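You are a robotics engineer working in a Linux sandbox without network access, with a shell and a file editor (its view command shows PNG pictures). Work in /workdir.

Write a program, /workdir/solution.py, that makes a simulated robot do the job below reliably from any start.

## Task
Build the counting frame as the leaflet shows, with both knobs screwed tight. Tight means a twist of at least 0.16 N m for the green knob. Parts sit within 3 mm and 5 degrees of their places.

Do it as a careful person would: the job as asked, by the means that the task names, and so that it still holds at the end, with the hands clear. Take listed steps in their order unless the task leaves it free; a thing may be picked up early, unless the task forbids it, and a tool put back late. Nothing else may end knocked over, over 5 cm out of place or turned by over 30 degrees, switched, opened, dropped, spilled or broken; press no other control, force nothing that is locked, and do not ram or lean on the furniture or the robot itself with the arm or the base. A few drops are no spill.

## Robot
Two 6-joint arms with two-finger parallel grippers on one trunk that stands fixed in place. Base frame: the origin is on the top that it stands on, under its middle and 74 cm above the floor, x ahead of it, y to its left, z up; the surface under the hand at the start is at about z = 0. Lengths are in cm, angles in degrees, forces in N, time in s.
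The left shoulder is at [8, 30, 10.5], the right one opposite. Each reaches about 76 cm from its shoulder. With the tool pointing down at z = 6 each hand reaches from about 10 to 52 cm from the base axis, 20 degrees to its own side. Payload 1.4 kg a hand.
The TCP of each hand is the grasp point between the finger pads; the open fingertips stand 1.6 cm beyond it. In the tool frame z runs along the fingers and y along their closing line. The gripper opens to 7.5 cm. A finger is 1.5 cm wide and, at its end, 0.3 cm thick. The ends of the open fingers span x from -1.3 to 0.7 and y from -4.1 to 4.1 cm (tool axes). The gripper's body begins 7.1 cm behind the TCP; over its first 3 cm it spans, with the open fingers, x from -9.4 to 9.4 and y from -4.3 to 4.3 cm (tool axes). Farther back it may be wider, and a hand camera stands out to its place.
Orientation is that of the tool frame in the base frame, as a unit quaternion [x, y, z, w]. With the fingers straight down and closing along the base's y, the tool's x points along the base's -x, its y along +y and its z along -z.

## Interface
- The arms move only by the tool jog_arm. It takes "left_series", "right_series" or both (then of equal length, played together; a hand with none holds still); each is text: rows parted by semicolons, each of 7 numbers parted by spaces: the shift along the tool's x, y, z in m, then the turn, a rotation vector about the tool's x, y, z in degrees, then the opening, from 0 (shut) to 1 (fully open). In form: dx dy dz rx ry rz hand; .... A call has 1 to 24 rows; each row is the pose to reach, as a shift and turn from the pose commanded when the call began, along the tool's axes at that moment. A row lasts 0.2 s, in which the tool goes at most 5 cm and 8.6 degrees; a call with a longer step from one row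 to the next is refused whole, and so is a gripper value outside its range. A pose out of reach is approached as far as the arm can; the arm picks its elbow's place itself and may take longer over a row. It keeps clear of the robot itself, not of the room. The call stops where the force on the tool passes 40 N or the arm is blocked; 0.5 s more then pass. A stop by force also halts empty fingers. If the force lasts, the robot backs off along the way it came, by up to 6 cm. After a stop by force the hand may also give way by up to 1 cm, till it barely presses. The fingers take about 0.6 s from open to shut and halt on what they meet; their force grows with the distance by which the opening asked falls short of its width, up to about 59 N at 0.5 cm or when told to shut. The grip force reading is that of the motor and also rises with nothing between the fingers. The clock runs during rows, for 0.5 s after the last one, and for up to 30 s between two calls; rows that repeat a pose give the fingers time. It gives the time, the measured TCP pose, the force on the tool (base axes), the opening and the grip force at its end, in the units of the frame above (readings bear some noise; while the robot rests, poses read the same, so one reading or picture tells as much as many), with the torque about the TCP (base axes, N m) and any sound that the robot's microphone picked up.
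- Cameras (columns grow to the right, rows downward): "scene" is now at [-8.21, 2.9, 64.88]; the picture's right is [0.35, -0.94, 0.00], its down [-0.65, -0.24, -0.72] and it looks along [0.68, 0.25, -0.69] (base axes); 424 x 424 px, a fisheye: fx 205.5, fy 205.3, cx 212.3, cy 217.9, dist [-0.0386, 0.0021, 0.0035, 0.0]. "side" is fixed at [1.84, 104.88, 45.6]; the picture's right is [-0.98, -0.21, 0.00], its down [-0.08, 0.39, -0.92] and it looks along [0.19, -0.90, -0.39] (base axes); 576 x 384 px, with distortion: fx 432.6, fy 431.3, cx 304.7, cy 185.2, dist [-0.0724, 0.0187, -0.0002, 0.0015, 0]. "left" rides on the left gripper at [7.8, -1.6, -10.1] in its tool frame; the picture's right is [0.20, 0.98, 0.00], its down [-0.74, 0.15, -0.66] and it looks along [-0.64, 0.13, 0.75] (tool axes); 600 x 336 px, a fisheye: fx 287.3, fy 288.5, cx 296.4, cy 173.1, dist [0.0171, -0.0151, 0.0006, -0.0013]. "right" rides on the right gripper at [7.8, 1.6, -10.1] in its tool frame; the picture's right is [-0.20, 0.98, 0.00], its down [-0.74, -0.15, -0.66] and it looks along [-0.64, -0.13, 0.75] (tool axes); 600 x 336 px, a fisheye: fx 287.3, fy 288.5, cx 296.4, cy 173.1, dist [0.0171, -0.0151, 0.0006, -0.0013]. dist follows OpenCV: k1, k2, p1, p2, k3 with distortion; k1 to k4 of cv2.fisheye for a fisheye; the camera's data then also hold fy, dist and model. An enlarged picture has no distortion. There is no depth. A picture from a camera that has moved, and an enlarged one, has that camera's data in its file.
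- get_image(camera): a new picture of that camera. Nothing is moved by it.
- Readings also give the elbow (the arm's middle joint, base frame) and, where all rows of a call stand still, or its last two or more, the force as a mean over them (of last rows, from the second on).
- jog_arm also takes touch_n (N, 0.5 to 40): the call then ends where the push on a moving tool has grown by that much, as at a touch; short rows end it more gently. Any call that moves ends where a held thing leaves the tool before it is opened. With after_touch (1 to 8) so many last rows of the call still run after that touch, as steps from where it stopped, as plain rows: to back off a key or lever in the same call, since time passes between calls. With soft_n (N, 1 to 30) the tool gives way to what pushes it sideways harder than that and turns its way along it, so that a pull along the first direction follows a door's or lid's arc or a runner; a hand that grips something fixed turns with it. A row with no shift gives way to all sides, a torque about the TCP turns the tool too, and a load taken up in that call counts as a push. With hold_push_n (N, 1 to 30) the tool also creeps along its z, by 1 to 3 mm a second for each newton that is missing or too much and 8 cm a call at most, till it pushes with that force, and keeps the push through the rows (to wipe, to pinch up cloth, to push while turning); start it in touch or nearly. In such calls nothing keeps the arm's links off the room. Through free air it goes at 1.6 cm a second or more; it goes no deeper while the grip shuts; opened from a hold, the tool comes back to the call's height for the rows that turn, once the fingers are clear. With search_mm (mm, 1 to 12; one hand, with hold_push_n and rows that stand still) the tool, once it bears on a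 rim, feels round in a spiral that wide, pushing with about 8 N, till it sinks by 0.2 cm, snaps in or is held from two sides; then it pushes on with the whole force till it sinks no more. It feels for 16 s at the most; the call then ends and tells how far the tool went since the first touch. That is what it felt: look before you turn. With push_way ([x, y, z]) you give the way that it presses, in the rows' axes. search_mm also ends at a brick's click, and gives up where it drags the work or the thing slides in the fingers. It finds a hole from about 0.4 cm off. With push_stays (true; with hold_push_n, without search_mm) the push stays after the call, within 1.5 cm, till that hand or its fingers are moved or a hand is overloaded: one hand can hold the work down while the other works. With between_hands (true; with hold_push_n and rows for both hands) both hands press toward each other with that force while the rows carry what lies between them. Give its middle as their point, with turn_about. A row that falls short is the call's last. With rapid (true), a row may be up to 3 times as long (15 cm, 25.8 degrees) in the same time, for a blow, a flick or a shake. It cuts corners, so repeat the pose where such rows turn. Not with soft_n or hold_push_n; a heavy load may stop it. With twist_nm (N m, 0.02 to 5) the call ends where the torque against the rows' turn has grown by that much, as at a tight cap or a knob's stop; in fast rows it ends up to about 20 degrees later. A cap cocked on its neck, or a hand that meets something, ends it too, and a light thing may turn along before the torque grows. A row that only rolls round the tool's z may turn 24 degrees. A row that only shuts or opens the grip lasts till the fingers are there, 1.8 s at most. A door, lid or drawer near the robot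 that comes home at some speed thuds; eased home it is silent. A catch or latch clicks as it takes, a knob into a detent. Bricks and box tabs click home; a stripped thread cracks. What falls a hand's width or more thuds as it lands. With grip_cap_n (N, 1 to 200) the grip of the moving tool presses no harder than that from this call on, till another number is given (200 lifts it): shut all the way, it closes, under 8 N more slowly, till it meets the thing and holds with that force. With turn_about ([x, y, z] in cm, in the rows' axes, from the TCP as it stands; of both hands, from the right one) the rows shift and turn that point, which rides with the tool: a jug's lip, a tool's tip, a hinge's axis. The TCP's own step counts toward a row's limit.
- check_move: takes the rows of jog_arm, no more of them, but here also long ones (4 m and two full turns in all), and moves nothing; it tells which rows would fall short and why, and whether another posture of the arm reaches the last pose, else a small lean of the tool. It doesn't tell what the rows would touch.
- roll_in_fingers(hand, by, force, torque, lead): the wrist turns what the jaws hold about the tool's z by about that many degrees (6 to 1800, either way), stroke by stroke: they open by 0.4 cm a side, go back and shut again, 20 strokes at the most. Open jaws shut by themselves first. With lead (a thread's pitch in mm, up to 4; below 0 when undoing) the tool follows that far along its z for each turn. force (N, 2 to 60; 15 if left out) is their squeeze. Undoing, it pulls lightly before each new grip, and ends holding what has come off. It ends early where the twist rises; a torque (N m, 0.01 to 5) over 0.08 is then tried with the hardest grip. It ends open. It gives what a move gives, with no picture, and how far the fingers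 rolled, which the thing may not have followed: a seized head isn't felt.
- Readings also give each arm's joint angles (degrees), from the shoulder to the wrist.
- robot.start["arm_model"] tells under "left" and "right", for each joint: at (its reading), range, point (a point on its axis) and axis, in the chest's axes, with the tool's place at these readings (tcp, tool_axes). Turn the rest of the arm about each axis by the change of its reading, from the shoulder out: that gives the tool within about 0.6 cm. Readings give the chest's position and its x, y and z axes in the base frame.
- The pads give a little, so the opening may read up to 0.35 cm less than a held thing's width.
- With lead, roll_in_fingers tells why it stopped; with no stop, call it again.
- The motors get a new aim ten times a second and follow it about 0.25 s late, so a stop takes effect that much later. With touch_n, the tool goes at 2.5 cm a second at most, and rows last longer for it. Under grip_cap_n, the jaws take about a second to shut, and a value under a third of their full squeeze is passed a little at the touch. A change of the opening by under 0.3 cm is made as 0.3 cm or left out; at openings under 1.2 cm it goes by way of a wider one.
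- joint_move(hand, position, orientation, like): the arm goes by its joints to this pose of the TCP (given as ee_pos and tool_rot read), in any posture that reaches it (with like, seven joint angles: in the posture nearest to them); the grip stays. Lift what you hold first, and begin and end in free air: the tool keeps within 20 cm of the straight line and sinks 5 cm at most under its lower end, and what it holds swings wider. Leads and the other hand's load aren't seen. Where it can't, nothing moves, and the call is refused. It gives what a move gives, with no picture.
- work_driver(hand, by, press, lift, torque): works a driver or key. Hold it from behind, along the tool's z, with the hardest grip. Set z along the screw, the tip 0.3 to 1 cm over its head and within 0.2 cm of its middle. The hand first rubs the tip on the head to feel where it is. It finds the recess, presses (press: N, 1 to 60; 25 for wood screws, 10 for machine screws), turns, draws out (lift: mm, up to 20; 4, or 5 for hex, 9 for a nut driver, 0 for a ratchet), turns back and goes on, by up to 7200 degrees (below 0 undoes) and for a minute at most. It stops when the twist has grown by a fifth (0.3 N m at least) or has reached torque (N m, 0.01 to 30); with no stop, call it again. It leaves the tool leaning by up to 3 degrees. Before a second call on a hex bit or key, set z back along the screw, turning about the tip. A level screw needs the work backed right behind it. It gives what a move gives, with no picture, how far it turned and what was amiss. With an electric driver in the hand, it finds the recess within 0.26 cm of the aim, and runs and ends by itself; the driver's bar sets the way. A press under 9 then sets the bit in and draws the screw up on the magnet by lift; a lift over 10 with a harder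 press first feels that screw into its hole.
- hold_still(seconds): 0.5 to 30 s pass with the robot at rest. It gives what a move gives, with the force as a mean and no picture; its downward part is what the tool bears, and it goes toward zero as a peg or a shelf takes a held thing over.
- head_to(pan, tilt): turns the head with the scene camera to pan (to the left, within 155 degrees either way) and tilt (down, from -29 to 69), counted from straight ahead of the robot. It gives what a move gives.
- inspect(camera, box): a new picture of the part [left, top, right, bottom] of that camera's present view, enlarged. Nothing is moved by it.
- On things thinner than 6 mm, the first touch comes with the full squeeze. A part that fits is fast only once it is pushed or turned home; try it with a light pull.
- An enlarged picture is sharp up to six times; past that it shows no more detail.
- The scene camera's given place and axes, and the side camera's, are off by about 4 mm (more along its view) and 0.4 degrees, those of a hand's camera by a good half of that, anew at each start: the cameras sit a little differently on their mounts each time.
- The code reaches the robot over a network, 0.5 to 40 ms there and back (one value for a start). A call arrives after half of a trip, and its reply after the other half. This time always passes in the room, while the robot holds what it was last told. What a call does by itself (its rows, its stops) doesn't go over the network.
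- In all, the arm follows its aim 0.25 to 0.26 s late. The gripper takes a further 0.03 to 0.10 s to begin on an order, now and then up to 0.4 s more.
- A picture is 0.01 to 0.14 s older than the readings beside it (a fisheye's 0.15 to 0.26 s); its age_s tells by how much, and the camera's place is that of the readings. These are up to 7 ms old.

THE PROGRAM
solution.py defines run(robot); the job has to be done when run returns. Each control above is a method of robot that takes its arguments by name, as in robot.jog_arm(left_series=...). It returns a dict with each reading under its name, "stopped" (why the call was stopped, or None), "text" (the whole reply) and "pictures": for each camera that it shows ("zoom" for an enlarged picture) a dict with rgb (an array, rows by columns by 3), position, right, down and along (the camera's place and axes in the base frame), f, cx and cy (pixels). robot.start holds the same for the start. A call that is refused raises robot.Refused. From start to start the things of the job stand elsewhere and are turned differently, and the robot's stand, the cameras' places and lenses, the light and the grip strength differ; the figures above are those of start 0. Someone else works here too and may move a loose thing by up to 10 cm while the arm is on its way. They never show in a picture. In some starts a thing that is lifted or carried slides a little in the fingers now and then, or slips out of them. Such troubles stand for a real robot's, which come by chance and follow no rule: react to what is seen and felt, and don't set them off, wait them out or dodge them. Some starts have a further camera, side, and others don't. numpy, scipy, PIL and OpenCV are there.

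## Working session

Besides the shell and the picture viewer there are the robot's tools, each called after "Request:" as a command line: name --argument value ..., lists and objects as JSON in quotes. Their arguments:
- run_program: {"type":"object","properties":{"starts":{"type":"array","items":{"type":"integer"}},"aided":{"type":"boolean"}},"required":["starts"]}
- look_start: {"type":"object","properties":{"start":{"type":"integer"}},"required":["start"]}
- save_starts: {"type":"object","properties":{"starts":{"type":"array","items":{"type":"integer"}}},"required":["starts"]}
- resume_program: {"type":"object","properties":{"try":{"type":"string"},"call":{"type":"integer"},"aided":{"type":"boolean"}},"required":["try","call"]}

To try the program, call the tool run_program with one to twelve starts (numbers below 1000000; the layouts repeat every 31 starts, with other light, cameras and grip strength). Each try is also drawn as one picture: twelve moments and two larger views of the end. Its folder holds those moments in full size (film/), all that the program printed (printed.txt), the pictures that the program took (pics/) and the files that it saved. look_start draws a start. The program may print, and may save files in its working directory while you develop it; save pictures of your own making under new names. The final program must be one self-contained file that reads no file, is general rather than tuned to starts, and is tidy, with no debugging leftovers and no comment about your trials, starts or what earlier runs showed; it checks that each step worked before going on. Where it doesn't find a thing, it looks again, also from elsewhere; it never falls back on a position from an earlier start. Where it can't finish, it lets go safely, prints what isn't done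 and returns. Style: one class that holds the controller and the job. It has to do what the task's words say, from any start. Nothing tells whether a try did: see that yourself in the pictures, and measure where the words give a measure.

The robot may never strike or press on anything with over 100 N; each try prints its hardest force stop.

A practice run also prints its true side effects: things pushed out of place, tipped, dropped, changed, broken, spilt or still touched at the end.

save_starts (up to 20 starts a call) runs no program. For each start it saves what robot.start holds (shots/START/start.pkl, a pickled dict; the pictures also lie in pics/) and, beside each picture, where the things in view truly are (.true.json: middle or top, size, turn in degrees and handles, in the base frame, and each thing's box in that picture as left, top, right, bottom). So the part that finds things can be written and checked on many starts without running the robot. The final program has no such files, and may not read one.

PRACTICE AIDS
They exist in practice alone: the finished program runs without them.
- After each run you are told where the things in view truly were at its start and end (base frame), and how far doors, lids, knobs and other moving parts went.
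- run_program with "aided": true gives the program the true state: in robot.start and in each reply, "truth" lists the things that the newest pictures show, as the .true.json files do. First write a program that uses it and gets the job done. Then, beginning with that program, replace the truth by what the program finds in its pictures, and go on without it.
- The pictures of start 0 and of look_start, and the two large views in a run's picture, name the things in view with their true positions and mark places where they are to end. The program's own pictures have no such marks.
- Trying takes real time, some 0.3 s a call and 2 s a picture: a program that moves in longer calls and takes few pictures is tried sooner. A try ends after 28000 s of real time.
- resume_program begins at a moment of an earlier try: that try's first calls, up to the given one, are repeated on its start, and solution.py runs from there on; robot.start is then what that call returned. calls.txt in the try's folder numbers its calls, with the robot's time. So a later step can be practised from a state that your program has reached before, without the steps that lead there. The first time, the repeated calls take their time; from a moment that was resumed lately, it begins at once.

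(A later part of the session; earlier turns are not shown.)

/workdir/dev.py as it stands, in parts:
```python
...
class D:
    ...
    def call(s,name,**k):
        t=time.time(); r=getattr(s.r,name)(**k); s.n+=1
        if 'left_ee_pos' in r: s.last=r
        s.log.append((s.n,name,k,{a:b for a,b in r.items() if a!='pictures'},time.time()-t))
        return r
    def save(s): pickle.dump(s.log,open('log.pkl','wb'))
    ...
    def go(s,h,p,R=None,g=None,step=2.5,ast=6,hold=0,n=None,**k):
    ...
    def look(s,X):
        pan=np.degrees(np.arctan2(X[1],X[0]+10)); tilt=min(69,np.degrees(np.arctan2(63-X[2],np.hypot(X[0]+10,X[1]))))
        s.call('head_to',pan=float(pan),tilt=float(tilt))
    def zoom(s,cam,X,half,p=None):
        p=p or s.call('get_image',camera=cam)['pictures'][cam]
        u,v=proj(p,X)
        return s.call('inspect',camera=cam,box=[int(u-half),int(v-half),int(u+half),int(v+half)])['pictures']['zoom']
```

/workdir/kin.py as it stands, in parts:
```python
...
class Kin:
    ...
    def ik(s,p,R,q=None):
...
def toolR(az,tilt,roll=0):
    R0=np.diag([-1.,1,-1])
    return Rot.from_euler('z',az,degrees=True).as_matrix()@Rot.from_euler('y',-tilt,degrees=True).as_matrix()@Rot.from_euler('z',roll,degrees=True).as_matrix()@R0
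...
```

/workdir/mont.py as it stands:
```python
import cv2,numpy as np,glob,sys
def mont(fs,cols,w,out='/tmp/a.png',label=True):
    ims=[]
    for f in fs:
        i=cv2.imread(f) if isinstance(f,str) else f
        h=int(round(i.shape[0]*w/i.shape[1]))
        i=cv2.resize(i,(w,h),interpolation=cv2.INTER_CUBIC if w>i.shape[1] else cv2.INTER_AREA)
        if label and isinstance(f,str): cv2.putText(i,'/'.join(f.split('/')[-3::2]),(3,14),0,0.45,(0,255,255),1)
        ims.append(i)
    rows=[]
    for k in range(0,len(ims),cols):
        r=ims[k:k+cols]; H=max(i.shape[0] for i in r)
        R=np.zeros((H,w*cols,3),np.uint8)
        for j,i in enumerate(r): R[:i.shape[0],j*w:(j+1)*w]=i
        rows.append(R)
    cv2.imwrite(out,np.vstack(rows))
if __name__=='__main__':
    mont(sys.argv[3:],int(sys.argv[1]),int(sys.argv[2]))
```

```bash
cd /workdir; cat runs/005_start3/printed.txt | sed -n '1,50p' | cut -c1-200; ls runs/005_start3; python3 mont.py 3 600 runs/005_start3/pics/*zoom.png runs/005_start3/pics/056_left.png
```

```text
t: 1.4
left_ee_pos: [35.03, 29.07, 18.06]
left_tool_rot: [0.003, 0.992, -0.006, 0.123]
left_wrist_force: [3.5, 1.2, 3.5]
left_torque: [-0.04, 0.01, -0.09]
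left_gripper_width: 7.5
left_grip_force: 0.1
left_joint angles: [1.4, 1.8, 0.0, 89.3, 74.8, 89.6, 1.1]
left_elbow: [8.8, 29.92, 36.91]
right_ee_pos: [39.88, -29.44, 11.99]
right_tool_rot: [-0.007, 1.0, 0.005, -0.012]
right_wrist_force: [-1.0, 0.6, -0.5]
right_torque: [0.01, 0.01, -0.03]
right_gripper_width: 7.5
right_grip_force: 0.0
right_joint angles: [0.7, 26.3, 0.0, 73.6, 81.5, 89.4, -0.2]
right_elbow: [19.7, -29.81, 34.21]
left joints allow a turn about the tool's z of: [120.0, -120.0]
chest position: [0.0, 0.01, 10.5]
chest axes: [[1.0, 0.0, 0.0], [0.0, 1.0, 0.0], [0.0, 0.0, 1.0]]
head pan, tilt: [-9.4, 58.3]
[] 0.4100220203399658 (array([0.03, 0.07, 0.06]), array([-0.64,  0.86, -0.43]))
t: 2.3
left_ee_pos: [30.32, 19.92, 20.45]
left_tool_rot: [0.176, 0.968, -0.035, 0.176]
left_wrist_force: [2.6, -0.7, 4.4]
left_torque: [0.01, -0.02, -0.13]
left_gripper_width: 7.5
left_grip_force: 0.0
left_joint angles: [22.4, -8.8, 0.0, 94.3, 73.7, 90.3, 1.7]
left_elbow: [4.1, 30.81, 36.59]
right_e 0.3038294315338135 (array([ 0.32, -0.08,  0.45]), array([-0.54, -0.51, -0.67]))
[0, 0, 0] 3.0 [30.18 19.88 20.22] [ 0.18 -0.12  0.22] [-0.47 -0.18 -0.79] [22.6 -8.8 94.8 73.7 90.3  1.8] [2.8, -1.0, 3.8] 0.2
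[0, 0, 0] 3.7 [30.17 19.88 20.21] [ 0.17 -0.12  0.21] [-0.47 -0.18 -0.79] [22.6 -8.8 94.8 73.7 90.3  1.8] [2.4, -0.4, 3.0] 0.19
[0.2, 0, 0] 4.4 [30.18 19.89 20.2 ] [-0.02 -0.11  0.2 ] [-0.47 -0.18 -0.79] [22.6 -8.8 94.8 73.7 90.3  1.8] [0.7, -0.1, 0.8] 0.19
[0.2, 0, 0] 5.2 [30.19 19.91 20.2 ] [-0.21 -0.09  0.2 ] [-0.47 -0.18 -0.79] [22.5 -8.8 94.8 73.7 90.3  1.8] [-1.1, 0.4, 0.2] 0.2
[0.2, 0, 0] 5.9 [30.23 19.98 20.17] [-0.37 -0.02  0.17] [-0.33  0.04 -0.65] [22.4 -8.6 94.8 73.7 90.3  1.8] [-2.0, 0.4, -1.3] 0.46
[0.2, 0, 0] 6.6 [30.26 19.96 20.07] [-0.54 -0.04  0.07] [-0.31  0.27 -0.54] [22.3 -8.4 94.8 73.7 90.3  1.8] [-2.8, 0.9, -1.7] 0.21
[0.2, 0, 0] 7.3 [30.38 19.93 19.84] [-0.62 -0.07 -0.16] [ 0.01  0.8  -0.5 ] [22.3 -7.8 94.7 73.7 90.3  1.8] [-2.6, 0.2, -2.6] 0.21
[-0.2, 0, 0] 8.0 [30.38 19.92 19.85] [-0.42 -0.08 -0.15] [ 0.01  0.8  -0.5 ] [22.3 -7.8 94.7 73.7 90.3  1.8] [-1.9, 0.0, -1.9] 0.21
[-0.2, 0, 0] 8.7 [30.37 19.92 19.85] [-0.23 -0.08 -0.15] [-0.01  0.69 -0.5 ] [22.3 -7.8 94.7 73.7 90.3  1.8] [-0.6, 0.8, -1.9] 0.21
[-0.2, 0, 0] 9.4 [30.35 19.89 19.86] [-0.05 -0.11 -0.14] [-0.1   0.71 -0.63] [22.4 -7.9 94.7 73.7 90.3  1.8] [1.4, -0.5, 0.1] 0.2
[-0.2, 0, 0] 10.2 [30.32 19.86 19.84] [ 0.12 -0.14 -0.16] [-0.08  0.71 -0.74] [22.5 -7.9 94.8 73.7 90.3  1.8] [3.9, -1.8, 2.8] 0.22
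[-0.2, 0, 0] 10.9 [30.26 19.85 19.96] [ 0.26 -0.15 -0.04] [-0.25  0.37 -0.77] [22.6 -8.2 94.8 73.7 90.3  1.9] [3.5, -1.5, 5.5] 0.22
[-0.2, 0, 0] 11.6 [30.14 19.87 20.02] [ 0.34 -0.13  0.02] [-0.29  0.26 -0.65] [22.6 -8.5 95.  73.7 90.3  2. ] [4.5, -0.5, 4.3] 0.42
[0, 0.2, 0] 12.3 [30.07 19.92 20.04] [ 0.27 -0.28  0.04] [-0.31  0.27 -0.54] [22.6 -8.8 95.1 73.7 90.3  2. ] [3.3, -0.2, 3.9] 0.21
[0, 0.2, 0] 13.0 [30.07 20.05 19.99] [ 0.27 -0.35 -0.01] [-0.35  0.29 -0.3 ] [22.3 -8.8 95.3 73.7 90.3  2. ] [3.9, -1.6, 3.4] 0.22
[0, 0.2, 0] 13.7 [30.11 20.14 20.06] [ 0.31 -0.46  0.06] [-0.39  0.19 -0.19] [22.1 -9.  95.3 73.7 90.3  1.9] [2.6, -2.4, 4.1] 0.22
[0, 0.2, 0] 14.4 [30.08 20.37 20.  ] [ 0.28 -0.43  0.  ] [-0.33  0.31  0.29] [21.6 -9.1 95.5 73.7 90.3  1.9] [3.1, -2.6, 2.9] 0.21
[0, 0.2, 0] 15.1 [30.14 20.6  20.04] [ 0.34 -0.4   0.04] [-0.28  0.07  0.43] [21.2 -9.2 95.5 73.7 90.2  1.5] [3.6, -3.3, 4.2] 0.2
calls.txt
film
film.png
log.pkl
pics
printed.txt
solution.py
```

View /tmp/a.png

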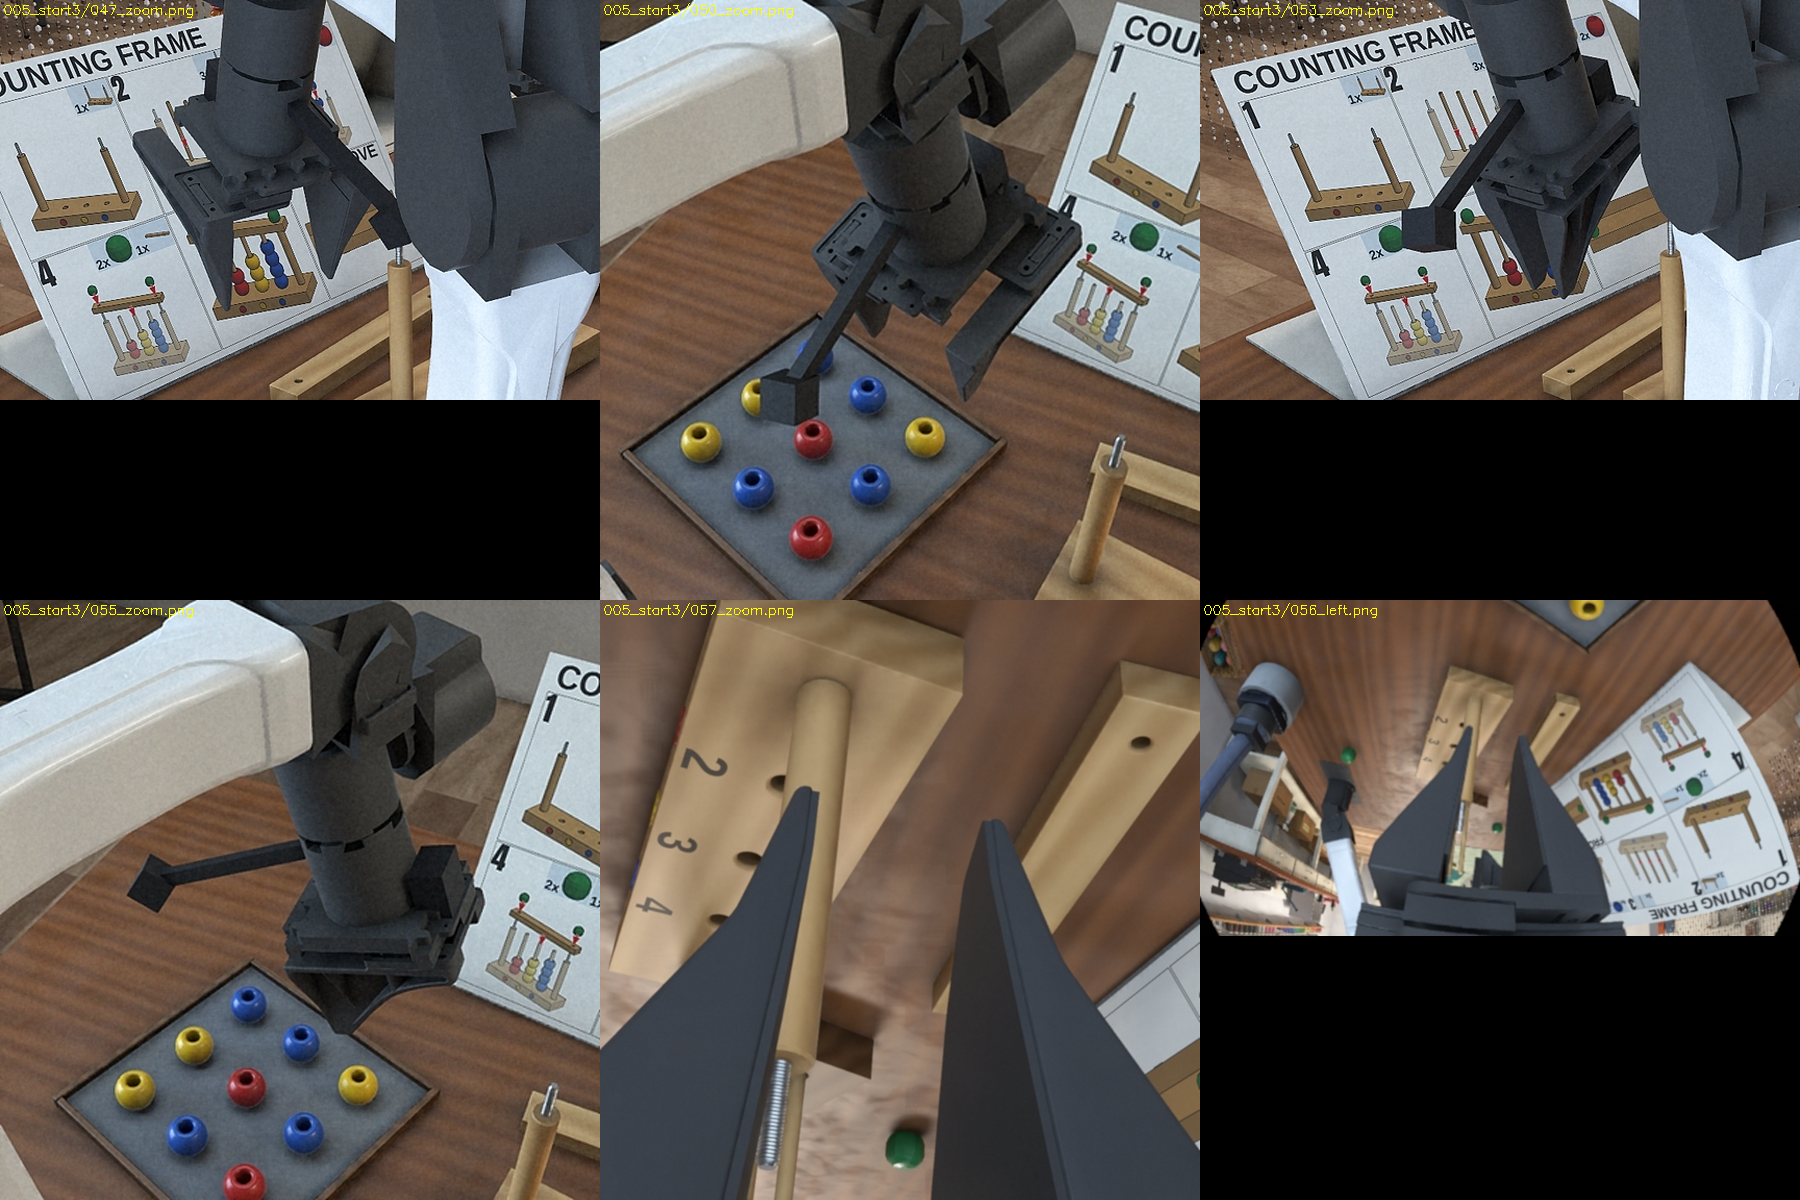

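```bash
cd /workdir; cat runs/005_start3/pics/057_zoom.json; echo; cat > solution.py <<'E'
import sys; sys.path.insert(0,'/workdir')
from dev import *
def run(robot):
    d=D(robot)
    T={}
    for t in robot.start['truth']: T.setdefault(t['name'],[]).append(t)
    pickle.dump({k:v for k,v in robot.start.items() if k!='pictures'},open('start.pkl','wb'))
    b=np.array(T['counting frame base'][0]['centre']); 
    tray=np.mean([t['centre'] for k in T if 'bead' in k and 'tray' not in k for t in T[k]],0)
    rng=np.random.default_rng(1)
    d.look(b); d.zoom('scene',b,50); d.zoom('scene',[b[0],b[1],2],35)
    for h,tgt,n,zs in (('left',tray,14,(7,22)),('left',b,14,(22,26)),('right',b,14,(22,26))):
        j1=np.array([6,30 if h=='left' else -30]); k=d.kin[h]
        if tgt is b:
            if h=='right': d.go('left',[30,35,22],toolR(0,20))
            p,R=d.cmd[h]; d.go(h,[p[0]-4,p[1],23],toolR(0,25))
        for i in range(n):
            for _ in range(500):
                az0=np.degrees(np.arctan2(*(tgt[:2]-j1)[::-1])); az=az0+rng.uniform(-45,45); tilt=rng.uniform(0,30); z=rng.uniform(*zs)
                R=toolR(az0+rng.uniform(-10,10),tilt,az-az0)
                along=R@np.array([-.5,0,.87]); cam=np.array([tgt[0],tgt[1],2])+rng.uniform(-3,3,3)*[1,1,0]
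                off=R@np.array([7.8,0,-10.1]); cam=cam+along*((z+off[2]-2)/along[2]); p=cam-off
                q,ok=k.ik(p,R)
                if ok and (q>k.rng[:,0]+2).all() and (q<k.rng[:,1]-2).all() and np.hypot(*(p[:2]-j1))>13 and p[0]>10: break
            else: continue
            d.go(h,p,R,hold=2)
            d.call('get_image',camera=h)
    d.save()
E
```

```text
{"position": [28.0, 30.73, 26.62], "right": [0.9766, 0.2061, -0.0624], "down": [0.1559, -0.477, 0.8649], "along": [0.1485, -0.8544, -0.4979], "f": 1013.5, "cx": 301.4, "cy": 354.6, "age_s": 0.173}
```

Request:
run_program --starts '[3,7,11]' --aided true

```text
start 3: the program ran to its end; ended at 108 s after 92 calls; force stops 0; side effects: none; picture: runs/006_start3/film.png
truly, at the start (base frame, cm): counting frame base middle [29.0, -3.1, 9.3], turned -96.0 degrees; wooden rod middle [34.9, -23.3, 8.5], turned -111.0 degrees; wooden rod middle [33.2, -27.5, 8.5], turned -111.0 degrees; wooden rod middle [32.0, -32.0, 8.5], turned -112.0 degrees; red wooden bead middle [32.4, 29.9, 1.8], turned -107.0 degrees; red wooden bead middle [24.5, 25.6, 1.8], turned -107.0 degrees; yellow wooden bead middle [28.2, 37.8, 1.8], turned -107.0 degrees; yellow wooden bead middle [36.7, 21.9, 1.8], turned -107.0 degrees; yellow wooden bead middle [34.3, 36.0, 1.8], turned -107.0 degrees; blue wooden bead middle [26.3, 31.7, 1.8], turned -107.0 degrees; blue wooden bead middle [30.6, 23.7, 1.8], turned -107.0 degrees; blue wooden bead middle [40.4, 34.1, 1.8], turned -107.0 degrees; blue wooden bead middle [38.6, 28.0, 1.8], turned -107.0 degrees; top rail middle [41.5, -2.8, 0.9], turned -88.0 degrees; green knob middle [10.9, -14.1, 1.2], turned 178.0 degrees; green knob middle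 [45.0, -36.3, 1.2], turned 166.0 degrees
truly, at the end (base frame, cm): counting frame base middle [29.0, -3.1, 9.3], turned -96.0 degrees; wooden rod middle [34.9, -23.3, 8.5], turned -111.0 degrees; wooden rod middle [33.2, -27.5, 8.5], turned -111.0 degrees; wooden rod middle [32.0, -32.0, 8.5], turned -112.0 degrees; red wooden bead middle [32.4, 29.9, 1.8], turned -107.0 degrees; red wooden bead middle [24.5, 25.6, 1.8], turned -107.0 degrees; yellow wooden bead middle [28.2, 37.8, 1.8], turned -107.0 degrees; yellow wooden bead middle [36.7, 21.9, 1.8], turned -107.0 degrees; yellow wooden bead middle [34.3, 36.0, 1.8], turned -107.0 degrees; blue wooden bead middle [26.3, 31.7, 1.8], turned -107.0 degrees; blue wooden bead middle [30.6, 23.7, 1.8], turned -107.0 degrees; blue wooden bead middle [40.4, 34.1, 1.8], turned -107.0 degrees; blue wooden bead middle [38.6, 28.0, 1.8], turned -107.0 degrees; top rail middle [41.5, -2.8, 0.9], turned -88.0 degrees; green knob middle [10.9, -14.1, 1.2], turned 178.0 degrees; green knob middle [45.0, -36.3, 1.2], turned 166.0 degrees

start 7: the program ran to its end; ended at 104 s after 92 calls; force stops 0; side effects: none; picture: runs/006_start7/film.png
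truly, at the start (base frame, cm): counting frame base middle [27.3, -3.6, 9.3], turned -90.0 degrees; wooden rod middle [33.8, -31.7, 8.5], turned -92.0 degrees; wooden rod middle [33.6, -36.2, 8.5], turned -92.0 degrees; wooden rod middle [33.5, -40.7, 8.5], turned -92.0 degrees; red wooden bead middle [30.3, 26.0, 1.8], turned -127.0 degrees; red wooden bead middle [21.3, 24.7, 1.8], turned -127.0 degrees; yellow wooden bead middle [29.0, 35.0, 1.8], turned -127.0 degrees; yellow wooden bead middle [31.6, 17.1, 1.8], turned -127.0 degrees; yellow wooden bead middle [34.1, 31.2, 1.8], turned -127.0 degrees; blue wooden bead middle [25.1, 29.9, 1.8], turned -127.0 degrees; blue wooden bead middle [26.5, 20.9, 1.8], turned -127.0 degrees; blue wooden bead middle [39.2, 27.4, 1.8], turned -127.0 degrees; blue wooden bead middle [35.4, 22.2, 1.8], turned -127.0 degrees; top rail middle [40.1, -2.9, 0.9], turned 111.0 degrees; green knob middle [16.7, -25.8, 1.2], turned 67.0 degrees; green knob middle [15.9, -2.1, 1.2], turned 67.0 degrees
truly, at the end (base frame, cm): counting frame base middle [27.3, -3.6, 9.3], turned -90.0 degrees; wooden rod middle [33.8, -31.7, 8.5], turned -92.0 degrees; wooden rod middle [33.6, -36.2, 8.5], turned -92.0 degrees; wooden rod middle [33.5, -40.7, 8.5], turned -92.0 degrees; red wooden bead middle [30.3, 26.0, 1.8], turned -127.0 degrees; red wooden bead middle [21.3, 24.7, 1.8], turned -127.0 degrees; yellow wooden bead middle [29.0, 35.0, 1.8], turned -127.0 degrees; yellow wooden bead middle [31.6, 17.1, 1.8], turned -127.0 degrees; yellow wooden bead middle [34.1, 31.2, 1.8], turned -127.0 degrees; blue wooden bead middle [25.1, 29.9, 1.8], turned -127.0 degrees; blue wooden bead middle [26.5, 20.9, 1.8], turned -127.0 degrees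; blue wooden bead middle [39.2, 27.4, 1.8], turned -127.0 degrees; blue wooden bead middle [35.4, 22.2, 1.8], turned -127.0 degrees; top rail middle [40.1, -2.9, 0.9], turned 111.0 degrees; green knob middle [16.7, -25.8, 1.2], turned 67.0 degrees; green knob middle [15.9, -2.1, 1.2], turned 67.0 degrees

start 11: the program ran to its end; ended at 96 s after 82 calls; force stops 0; side effects: none; picture: runs/006_start11/film.png
truly, at the start (base frame, cm): counting frame base middle [25.7, 4.6, 9.3], turned -100.0 degrees; wooden rod middle [34.1, -15.9, 8.5], turned -85.0 degrees; wooden rod middle [34.5, -20.4, 8.5], turned -85.0 degrees; wooden rod middle [34.9, -24.9, 8.5], turned -85.0 degrees; red wooden bead middle [28.9, 31.4, 1.8], turned -83.0 degrees; red wooden bead middle [23.4, 24.3, 1.8], turned -83.0 degrees; yellow wooden bead middle [21.8, 37.0, 1.8], turned -83.0 degrees; yellow wooden bead middle [36.1, 25.9, 1.8], turned -83.0 degrees; yellow wooden bead middle [28.1, 37.8, 1.8], turned -83.0 degrees; blue wooden bead middle [22.6, 30.6, 1.8], turned -83.0 degrees; blue wooden bead middle [29.7, 25.1, 1.8], turned -83.0 degrees; blue wooden bead middle [34.5, 38.6, 1.8], turned -83.0 degrees; blue wooden bead middle [35.3, 32.2, 1.8], turned -83.0 degrees; top rail middle [38.4, 1.5, 0.9], turned -81.0 degrees; green knob middle [15.2, -0.2, 1.2], turned -114.0 degrees; green knob middle [19.8, -12.7, 1.2], turned -138.0 degrees
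truly, at the end (base frame, cm): counting frame base middle [25.7, 4.6, 9.3], turned -100.0 degrees; wooden rod middle [34.1, -15.9, 8.5], turned -85.0 degrees; wooden rod middle [34.5, -20.4, 8.5], turned -85.0 degrees; wooden rod middle [34.9, -24.9, 8.5], turned -85.0 degrees; red wooden bead middle [28.9, 31.4, 1.8], turned -83.0 degrees; red wooden bead middle [23.4, 24.3, 1.8], turned -83.0 degrees; yellow wooden bead middle [21.8, 37.0, 1.8], turned -83.0 degrees; yellow wooden bead middle [36.1, 25.9, 1.8], turned -83.0 degrees; yellow wooden bead middle [28.1, 37.8, 1.8], turned -83.0 degrees; blue wooden bead middle [22.6, 30.6, 1.8], turned -83.0 degrees; blue wooden bead middle [29.7, 25.1, 1.8], turned -83.0 degrees; blue wooden bead middle [34.5, 38.6, 1.8], turned -83.0 degrees; blue wooden bead middle [35.3, 32.2, 1.8], turned -83.0 degrees; top rail middle [38.4, 1.5, 0.9], turned -81.0 degrees; green knob middle [15.2, -0.2, 1.2], turned -114.0 degrees; green knob middle [19.8, -12.7, 1.2], turned -138.0 degrees
```

```bash
cd /workdir; python3 mont.py 4 480 $(ls runs/006_start3/pics/*_left.png runs/006_start3/pics/*_right.png | awk 'NR%2==0' | head -20)
```

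```text
(no output)
```

View /tmp/a.png

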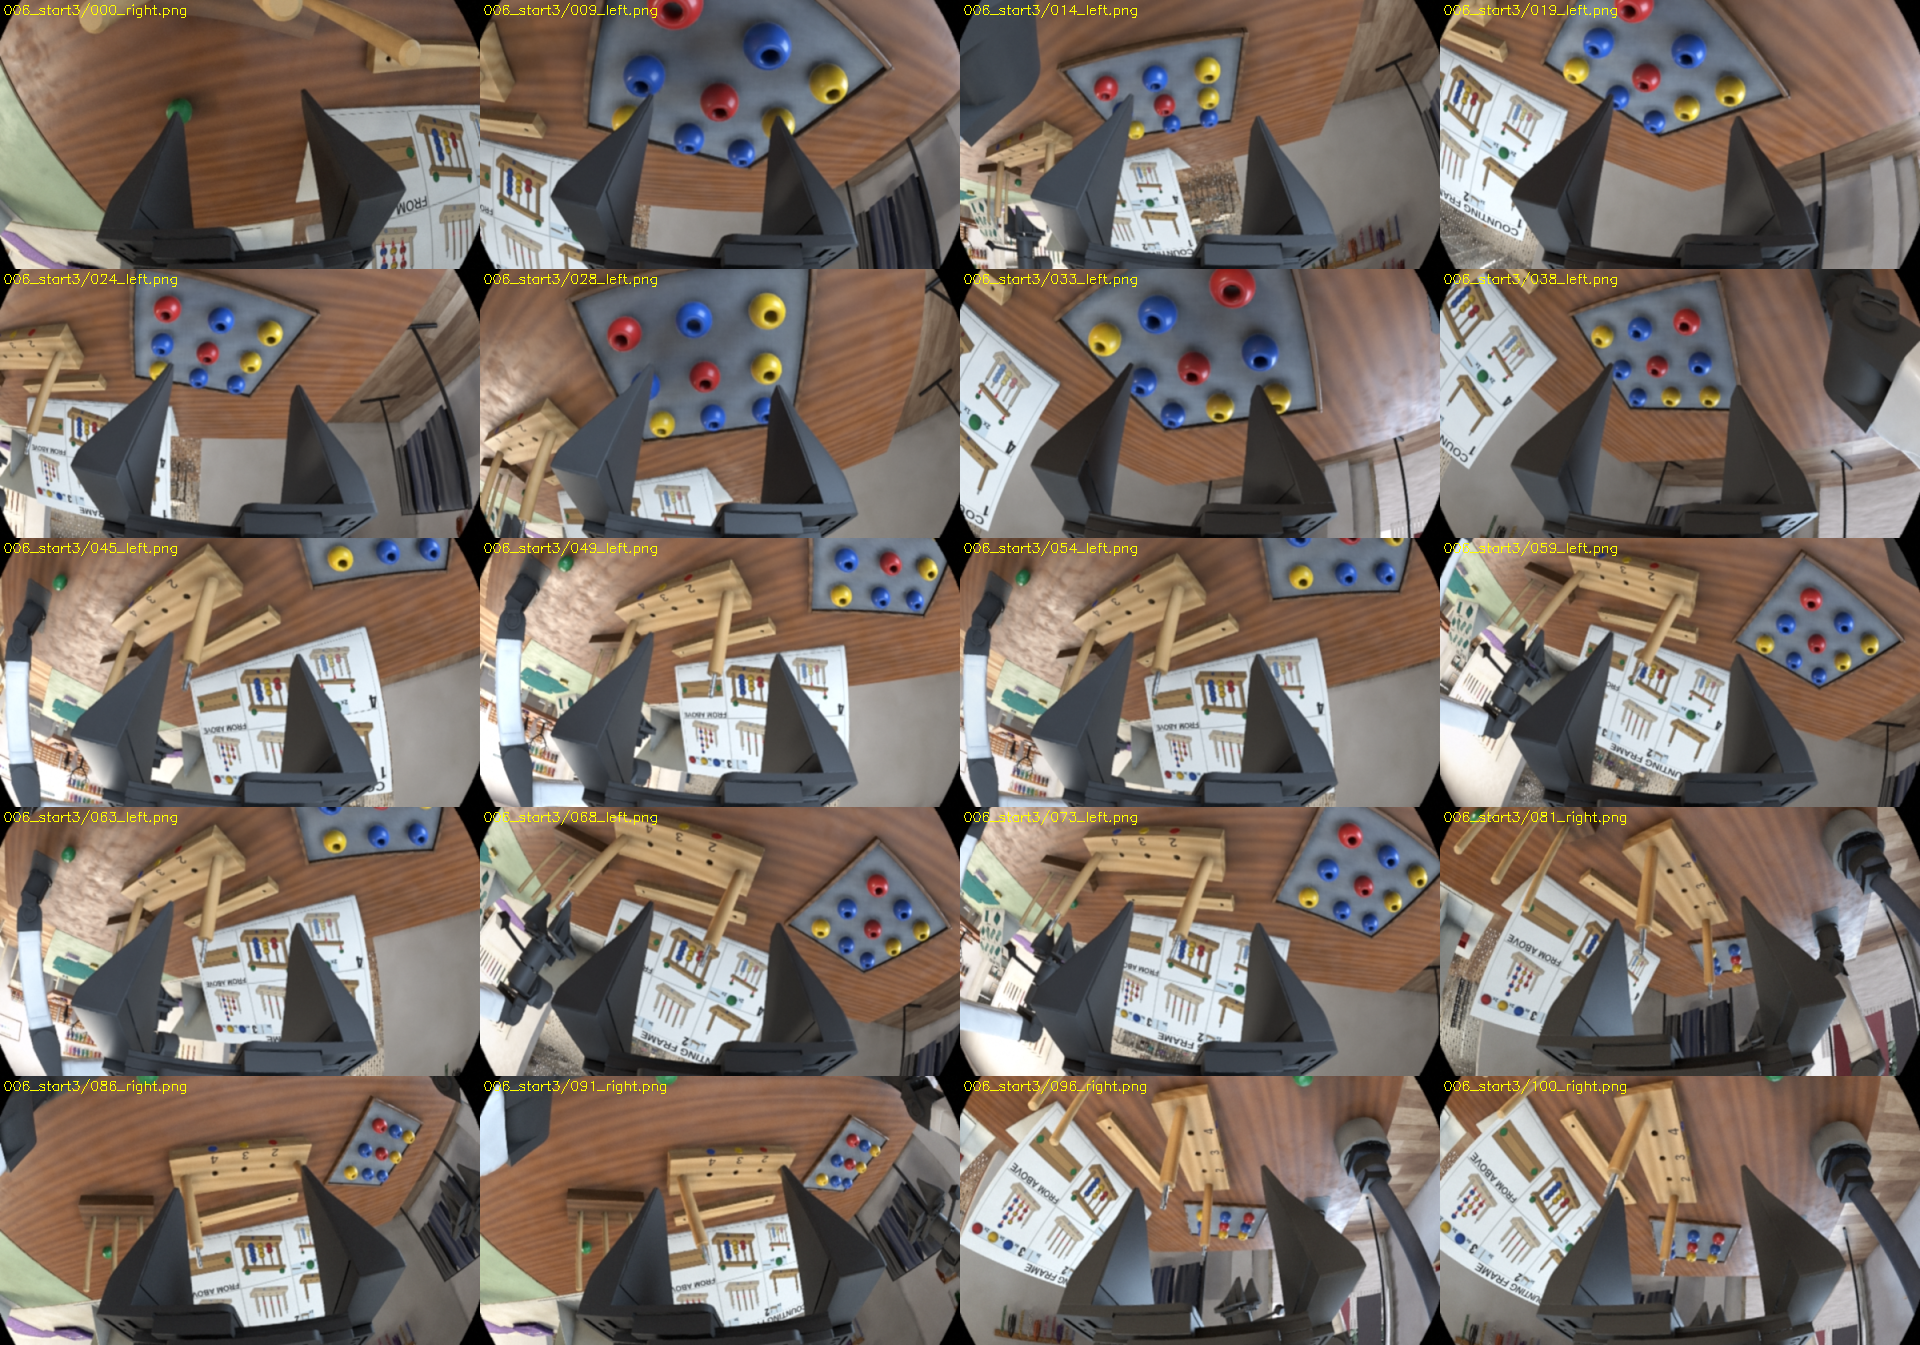

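```bash
cd /workdir; cat > vis0.py <<'E'
import numpy as np, cv2, json, pickle, glob
from scipy.spatial.transform import Rotation as Rot
from scipy.ndimage import gaussian_filter1d
np.set_printoptions(precision=2,suppress=True,linewidth=170)
Z=np.array([0,0,1.])
def unit(v): v=np.asarray(v,float); return v/np.linalg.norm(v,axis=-1,keepdims=True)
def rotv(w): return Rot.from_rotvec(w).as_matrix()
def rz(a): return rotv([0,0,np.radians(a)])
def load(f):
    p=json.load(open(f[:-4]+'.json')); p['rgb']=cv2.imread(f)[:,:,::-1].copy(); return mk(p)
def mk(p):
    R=Rot.from_matrix(np.array([p['right'],p['down'],p['along']]).T).as_matrix()
    return dict(rgb=p['rgb'].astype(np.float32),pos=np.array(p['position'],float),rot=R,f=np.array([p['f'],p.get('fy',p['f'])]),c=np.array([p['cx'],p['cy']]),dist=np.array(p['dist']) if p.get('model')=='fisheye' else None)
def project(v,X):
    d=(np.asarray(X,float)-v['pos'])@v['rot']
    if v['dist'] is None: return v['c']+v['f']*d[...,:2]/np.maximum(d[...,2:],1e-3)
    r=np.linalg.norm(d[...,:2],axis=-1,keepdims=True)+1e-9; t=np.arctan2(r,d[...,2:]); k=v['dist']; t2=np.minimum(t*t,2)
    return v['c']+v['f']*d[...,:2]/r*t*(1+t2*(k[0]+t2*(k[1]+t2*(k[2]+t2*k[3]))))
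def sample(img,uv):
    s=uv.shape[:-1]; m=uv.reshape(-1,s[-1],2).astype(np.float32)
    return cv2.remap(img,m,None,cv2.INTER_LINEAR,borderMode=cv2.BORDER_REPLICATE).reshape(s+img.shape[2:])
def basis(a):
    u=unit(np.cross(a,[1,0,0] if abs(a[0])<.9 else [0,1,0])); return u,np.cross(a,u)
def outline(s,eye,step=0.7):
    k=s[0]
    if k=='box':
        _,c,R,h=s; e=(eye-c)@R; X=[];T=[]
        for a in range(3):
            b,d=(a+1)%3,(a+2)%3
            for sb in(-1,1):
                for sd in(-1,1):
                    if (e[b]*sb>h[b]) or (e[d]*sd>h[d]):
                        n=max(2,int(2*h[a]/step)); P=np.zeros((n,3)); P[:,a]=((np.arange(n)+.5)/n*2-1)*h[a]; P[:,b]=sb*h[b]; P[:,d]=sd*h[d]
                        X.append(P@R.T+c); T.append(np.tile(R[:,a],(n,1)))
        return np.vstack(X),np.vstack(T)
    if k=='cyl':
        _,A,B,r=s; a=unit(B-A); e=eye-A; e=e-a*(e@a); D=np.linalg.norm(e); e/=D; w=np.cross(a,e); n=max(3,int(np.linalg.norm(B-A)/step))
        P=A+np.outer((np.arange(n)+.5)/n,B-A); c=r/D; sn=np.sqrt(1-c*c)
        return np.vstack([P+r*(c*e+sn*w),P+r*(c*e-sn*w)]),np.tile(a,(2*n,1))
    if k=='ball':
        _,c,r=s; e=eye-c; D=np.linalg.norm(e); return outline(('ring',c+e*r*r/D/D,e/D,r*np.sqrt(1-r*r/D/D)),eye)
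    if k=='ring':
        _,c,a,r=s; u,w=basis(a); t=np.arange(16)[:,None]*np.pi/8
        return c+r*(np.cos(t)*u+np.sin(t)*w),-np.sin(t)*u+np.cos(t)*w
def hides(s,eye,X):
    d=X-eye; L=np.linalg.norm(d,axis=1); d=d/L[:,None]; k=s[0]
    if k=='box':
        _,c,R,h=s; e=(eye-c)@R; dd=d@R+1e-9; h=np.array(h)-.03; t1=(-h-e)/dd; t2=(h-e)/dd
        a=np.minimum(t1,t2).max(1); b=np.maximum(t1,t2).min(1); return (a<b)&(a<L-.1)&(a>0)
    if k=='ball':
        t=d@(s[1]-eye); return (np.linalg.norm(eye+d*t[:,None]-s[1],axis=1)<s[2]*.95)&(t<L)&(t>0)
    if k=='cyl':
        _,A,B,r=s; a=unit(B-A); dp=d-np.outer(d@a,a); t=dp@(A-eye)/np.maximum((dp*dp).sum(1),1e-9); P=eye+d*t[:,None]-A; z=P@a
        return (np.linalg.norm(P-np.outer(z,a),axis=1)<r*.95)&(z>-r)&(z<np.linalg.norm(B-A)+r)&(t<L)&(t>0)
    return np.zeros(len(X),bool)
def samples(v,solids):
    o=[outline(s,v['pos']) for s in solids]; X=np.vstack([a for a,b in o]);T=np.vstack([b for a,b in o]); I=np.concatenate([[i]*len(a) for i,(a,b) in enumerate(o)])
    ok=np.ones(len(X),bool)
    for s in solids: ok&=~hides(s,v['pos'],X)
    uv=project(v,X); H,W=v['rgb'].shape[:2]; ok&=(uv>2).all(1)&(uv<[W-3,H-3]).all(1)&((X-v['pos'])@v['rot'][:,2]>1)
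    return X[ok],T[ok],I[ok]
def grad(v):
    if 'g' not in v:
        L=np.log(cv2.GaussianBlur(v['rgb'],(0,0),.7)+15); m=L.mean(2,keepdims=True); L=np.dstack([m,2.5*(L-m)])
        v['g']=(cv2.Sobel(L,-1,1,0)/8,cv2.Sobel(L,-1,0,1)/8)
    return v['g']
def strength(v,uv,n):
    gx,gy=grad(v); return np.linalg.norm(sample(gx,uv)*n[...,:1]+sample(gy,uv)*n[...,1:],axis=-1)
def normals(v,X,T):
    uv=project(v,X); t=unit(project(v,X+.01*T)-uv); return uv,np.c_[-t[:,1],t[:,0]]
def measure(v,X,T,rng):
    uv,n=normals(v,X,T); s=np.arange(-np.ceil(rng)-1,np.ceil(rng)+1.1,.5)
    g=strength(v,uv[:,None]+s[None,:,None]*n[:,None],n[:,None])
    pk=(g[:,1:-1]>=g[:,:-2])&(g[:,1:-1]>g[:,2:]); sc=pk*g[:,1:-1]/(g[:,1:-1]+.05)*np.exp(-.5*(s[1:-1]/rng*1.5)**2)
    j=sc.argmax(1)+1; i=np.arange(len(X)); a,b,c=g[i,j-1],g[i,j],g[i,j+1]
    return uv,n,s[j]+.25*(a-c)/np.minimum(a-2*b+c,-1e-6)*(sc.max(1)>0),(b/(b+.05))**2*(sc.max(1)>0)
def coarse(v,solids,deg):
    X,T,I=samples(v,solids); uv,n=normals(v,X,T); best=None; R0=v['rot']; w0=np.zeros(3)
    for span,st in((deg,.5),(1,.33)):
        a=np.arange(-span,span+.01,st); G=w0+np.radians(np.stack(np.meshgrid(a,a,[-3,-1.5,0,1.5,3] if span>1 else [-.7,0,.7]),-1).reshape(-1,3))
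        J=np.stack([(project(dict(v,rot=R0@rotv(e*1e-3)),X)-uv)*1e3 for e in np.eye(3)],-1)
        g=strength(v,uv[None]+np.einsum('nij,gj->gni',J,G),n[None]); w0=G[(g/(g+.05)).sum(1).argmax()]
    v['rot']=R0@rotv(w0)
def fitcam(v,solids,rngs=(6,4,3,2,2,1.5,1.5),sp=2,sr=.1):
    p0,R0=v['pos'].copy(),v['rot'].copy()
    for rng in rngs:
        X,T,I=samples(v,solids); uv,n,d,w=measure(v,X,T,rng)
        J=np.stack([((project(dict(v,pos=v['pos']+e*1e-3),X)-uv)*n).sum(1)*1e3 for e in np.eye(3)]+[((project(dict(v,rot=rotv(e*1e-4)@v['rot']),X)-uv)*n).sum(1)*1e4 for e in np.eye(3)],1)
        pr=np.r_[[1/sp**2]*3,[1/sr**2]*3]; x0=np.r_[v['pos']-p0,Rot.from_matrix(v['rot']@R0.T).as_rotvec()]; x=np.zeros(6)
        for _ in range(5):
            W=w/(1+((d-J@x)/(rng/3))**2)**2; H=J.T@(J*W[:,None])+np.diag(pr); x=np.linalg.solve(H,J.T@(W*d)-pr*x0)
        v['pos']=v['pos']+x[:3]; v['rot']=rotv(x[3:])@v['rot']
    return W.sum()/len(W),np.sqrt(np.diag(np.linalg.inv(H))),(I,d,w)
def draw(v,solids,sc=2):
    im=cv2.resize(v['rgb'][:,:,::-1].astype(np.uint8),None,fx=sc,fy=sc,interpolation=cv2.INTER_CUBIC)
    for u in project(v,samples(v,solids)[0]): cv2.circle(im,tuple(np.round(((u+.5)*sc-.5)*8).astype(int)),10,(255,0,255),-1,cv2.LINE_AA,3)
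    return im
def base(c,yaw,g=dict(h=2.2,px=10,pr=1.0,pt=15.9,sr=.3,hx=4.5,hr=.56)):
    R=rz(yaw); c=np.array([c[0],c[1],0.]); S=[('box',c+Z*g['h']/2,R,np.array([11.8,4,g['h']/2]))]
    for s in(-1,1):
        o=c+R[:,0]*s*g['px']; S+=[('cyl',o+Z*g['h'],o+Z*g['pt'],g['pr']),('cyl',o+Z*g['pt'],o+Z*18.6,g['sr']),('ring',o+Z*g['pt'],Z,g['pr'])]
    return S+[('ring',c+R[:,0]*s*g['hx']+Z*g['h'],Z,g['hr']) for s in(-1,0,1)]
def rail(c,yaw):
    R=rz(yaw); c=np.array([c[0],c[1],0.]); return [('box',c+Z*.85,R,np.array([11.8,1.6,.85]))]+[('ring',c+R[:,0]*s*10+Z*1.7,Z,.37) for s in(-1,1)]
def world(tr):
    S=[]
    for t in tr:
        n=t['name'];c=np.array(t['centre'])
        if 'base' in n: S+=base(c,t['yaw'])
        elif 'rail' in n: S+=rail(c,t['yaw'])
        elif 'bead' in n and 'tray' not in n: S.append(('ball',c,1.5))
        elif 'knob' in n: S.append(('ball',c,1.35))
    return S
E
cat > t1.py <<'E'
from vis0 import *
from mont import mont
ims=[]
for st in (3,7):
    run=f'runs/006_start{st}'
    tr=pickle.load(open(run+'/start.pkl','rb'))['truth']
    S=world([t for t in tr if 'base' in t['name']])
    for f in sorted(glob.glob(run+'/pics/*zoom.png')):
        v=load(f); p0=v['pos'].copy(); R0=v['rot'].copy(); coarse(v,S,1.5); print(fitcam(v,S,sp=.4,sr=.01)[:2],v['pos']-p0,np.degrees(Rot.from_matrix(v['rot']@R0.T).as_rotvec())); ims.append(draw(v,S))
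mont(ims,2,848)
E
python3 t1.py
```

```text
(np.float64(0.14837879557005407), array([0.22, 0.22, 0.19, 0.  , 0.  , 0.  ])) [ 0.16  0.15 -0.32] [-0.49 -0.28  0.55]
(np.float64(0.12126238622925596), array([0.17, 0.18, 0.14, 0.  , 0.  , 0.  ])) [0.03 0.09 0.01] [-0.51 -0.34  0.67]
(np.float64(0.20470458548757015), array([0.22, 0.24, 0.19, 0.  , 0.  , 0.  ])) [ 0.05  0.08 -0.19] [-0.13  0.31 -0.15]
(np.float64(0.09379433269729459), array([0.27, 0.24, 0.21, 0.  , 0.  , 0.  ])) [ 0.12 -0.04 -0.2 ] [-0.63  0.3   0.84]
```

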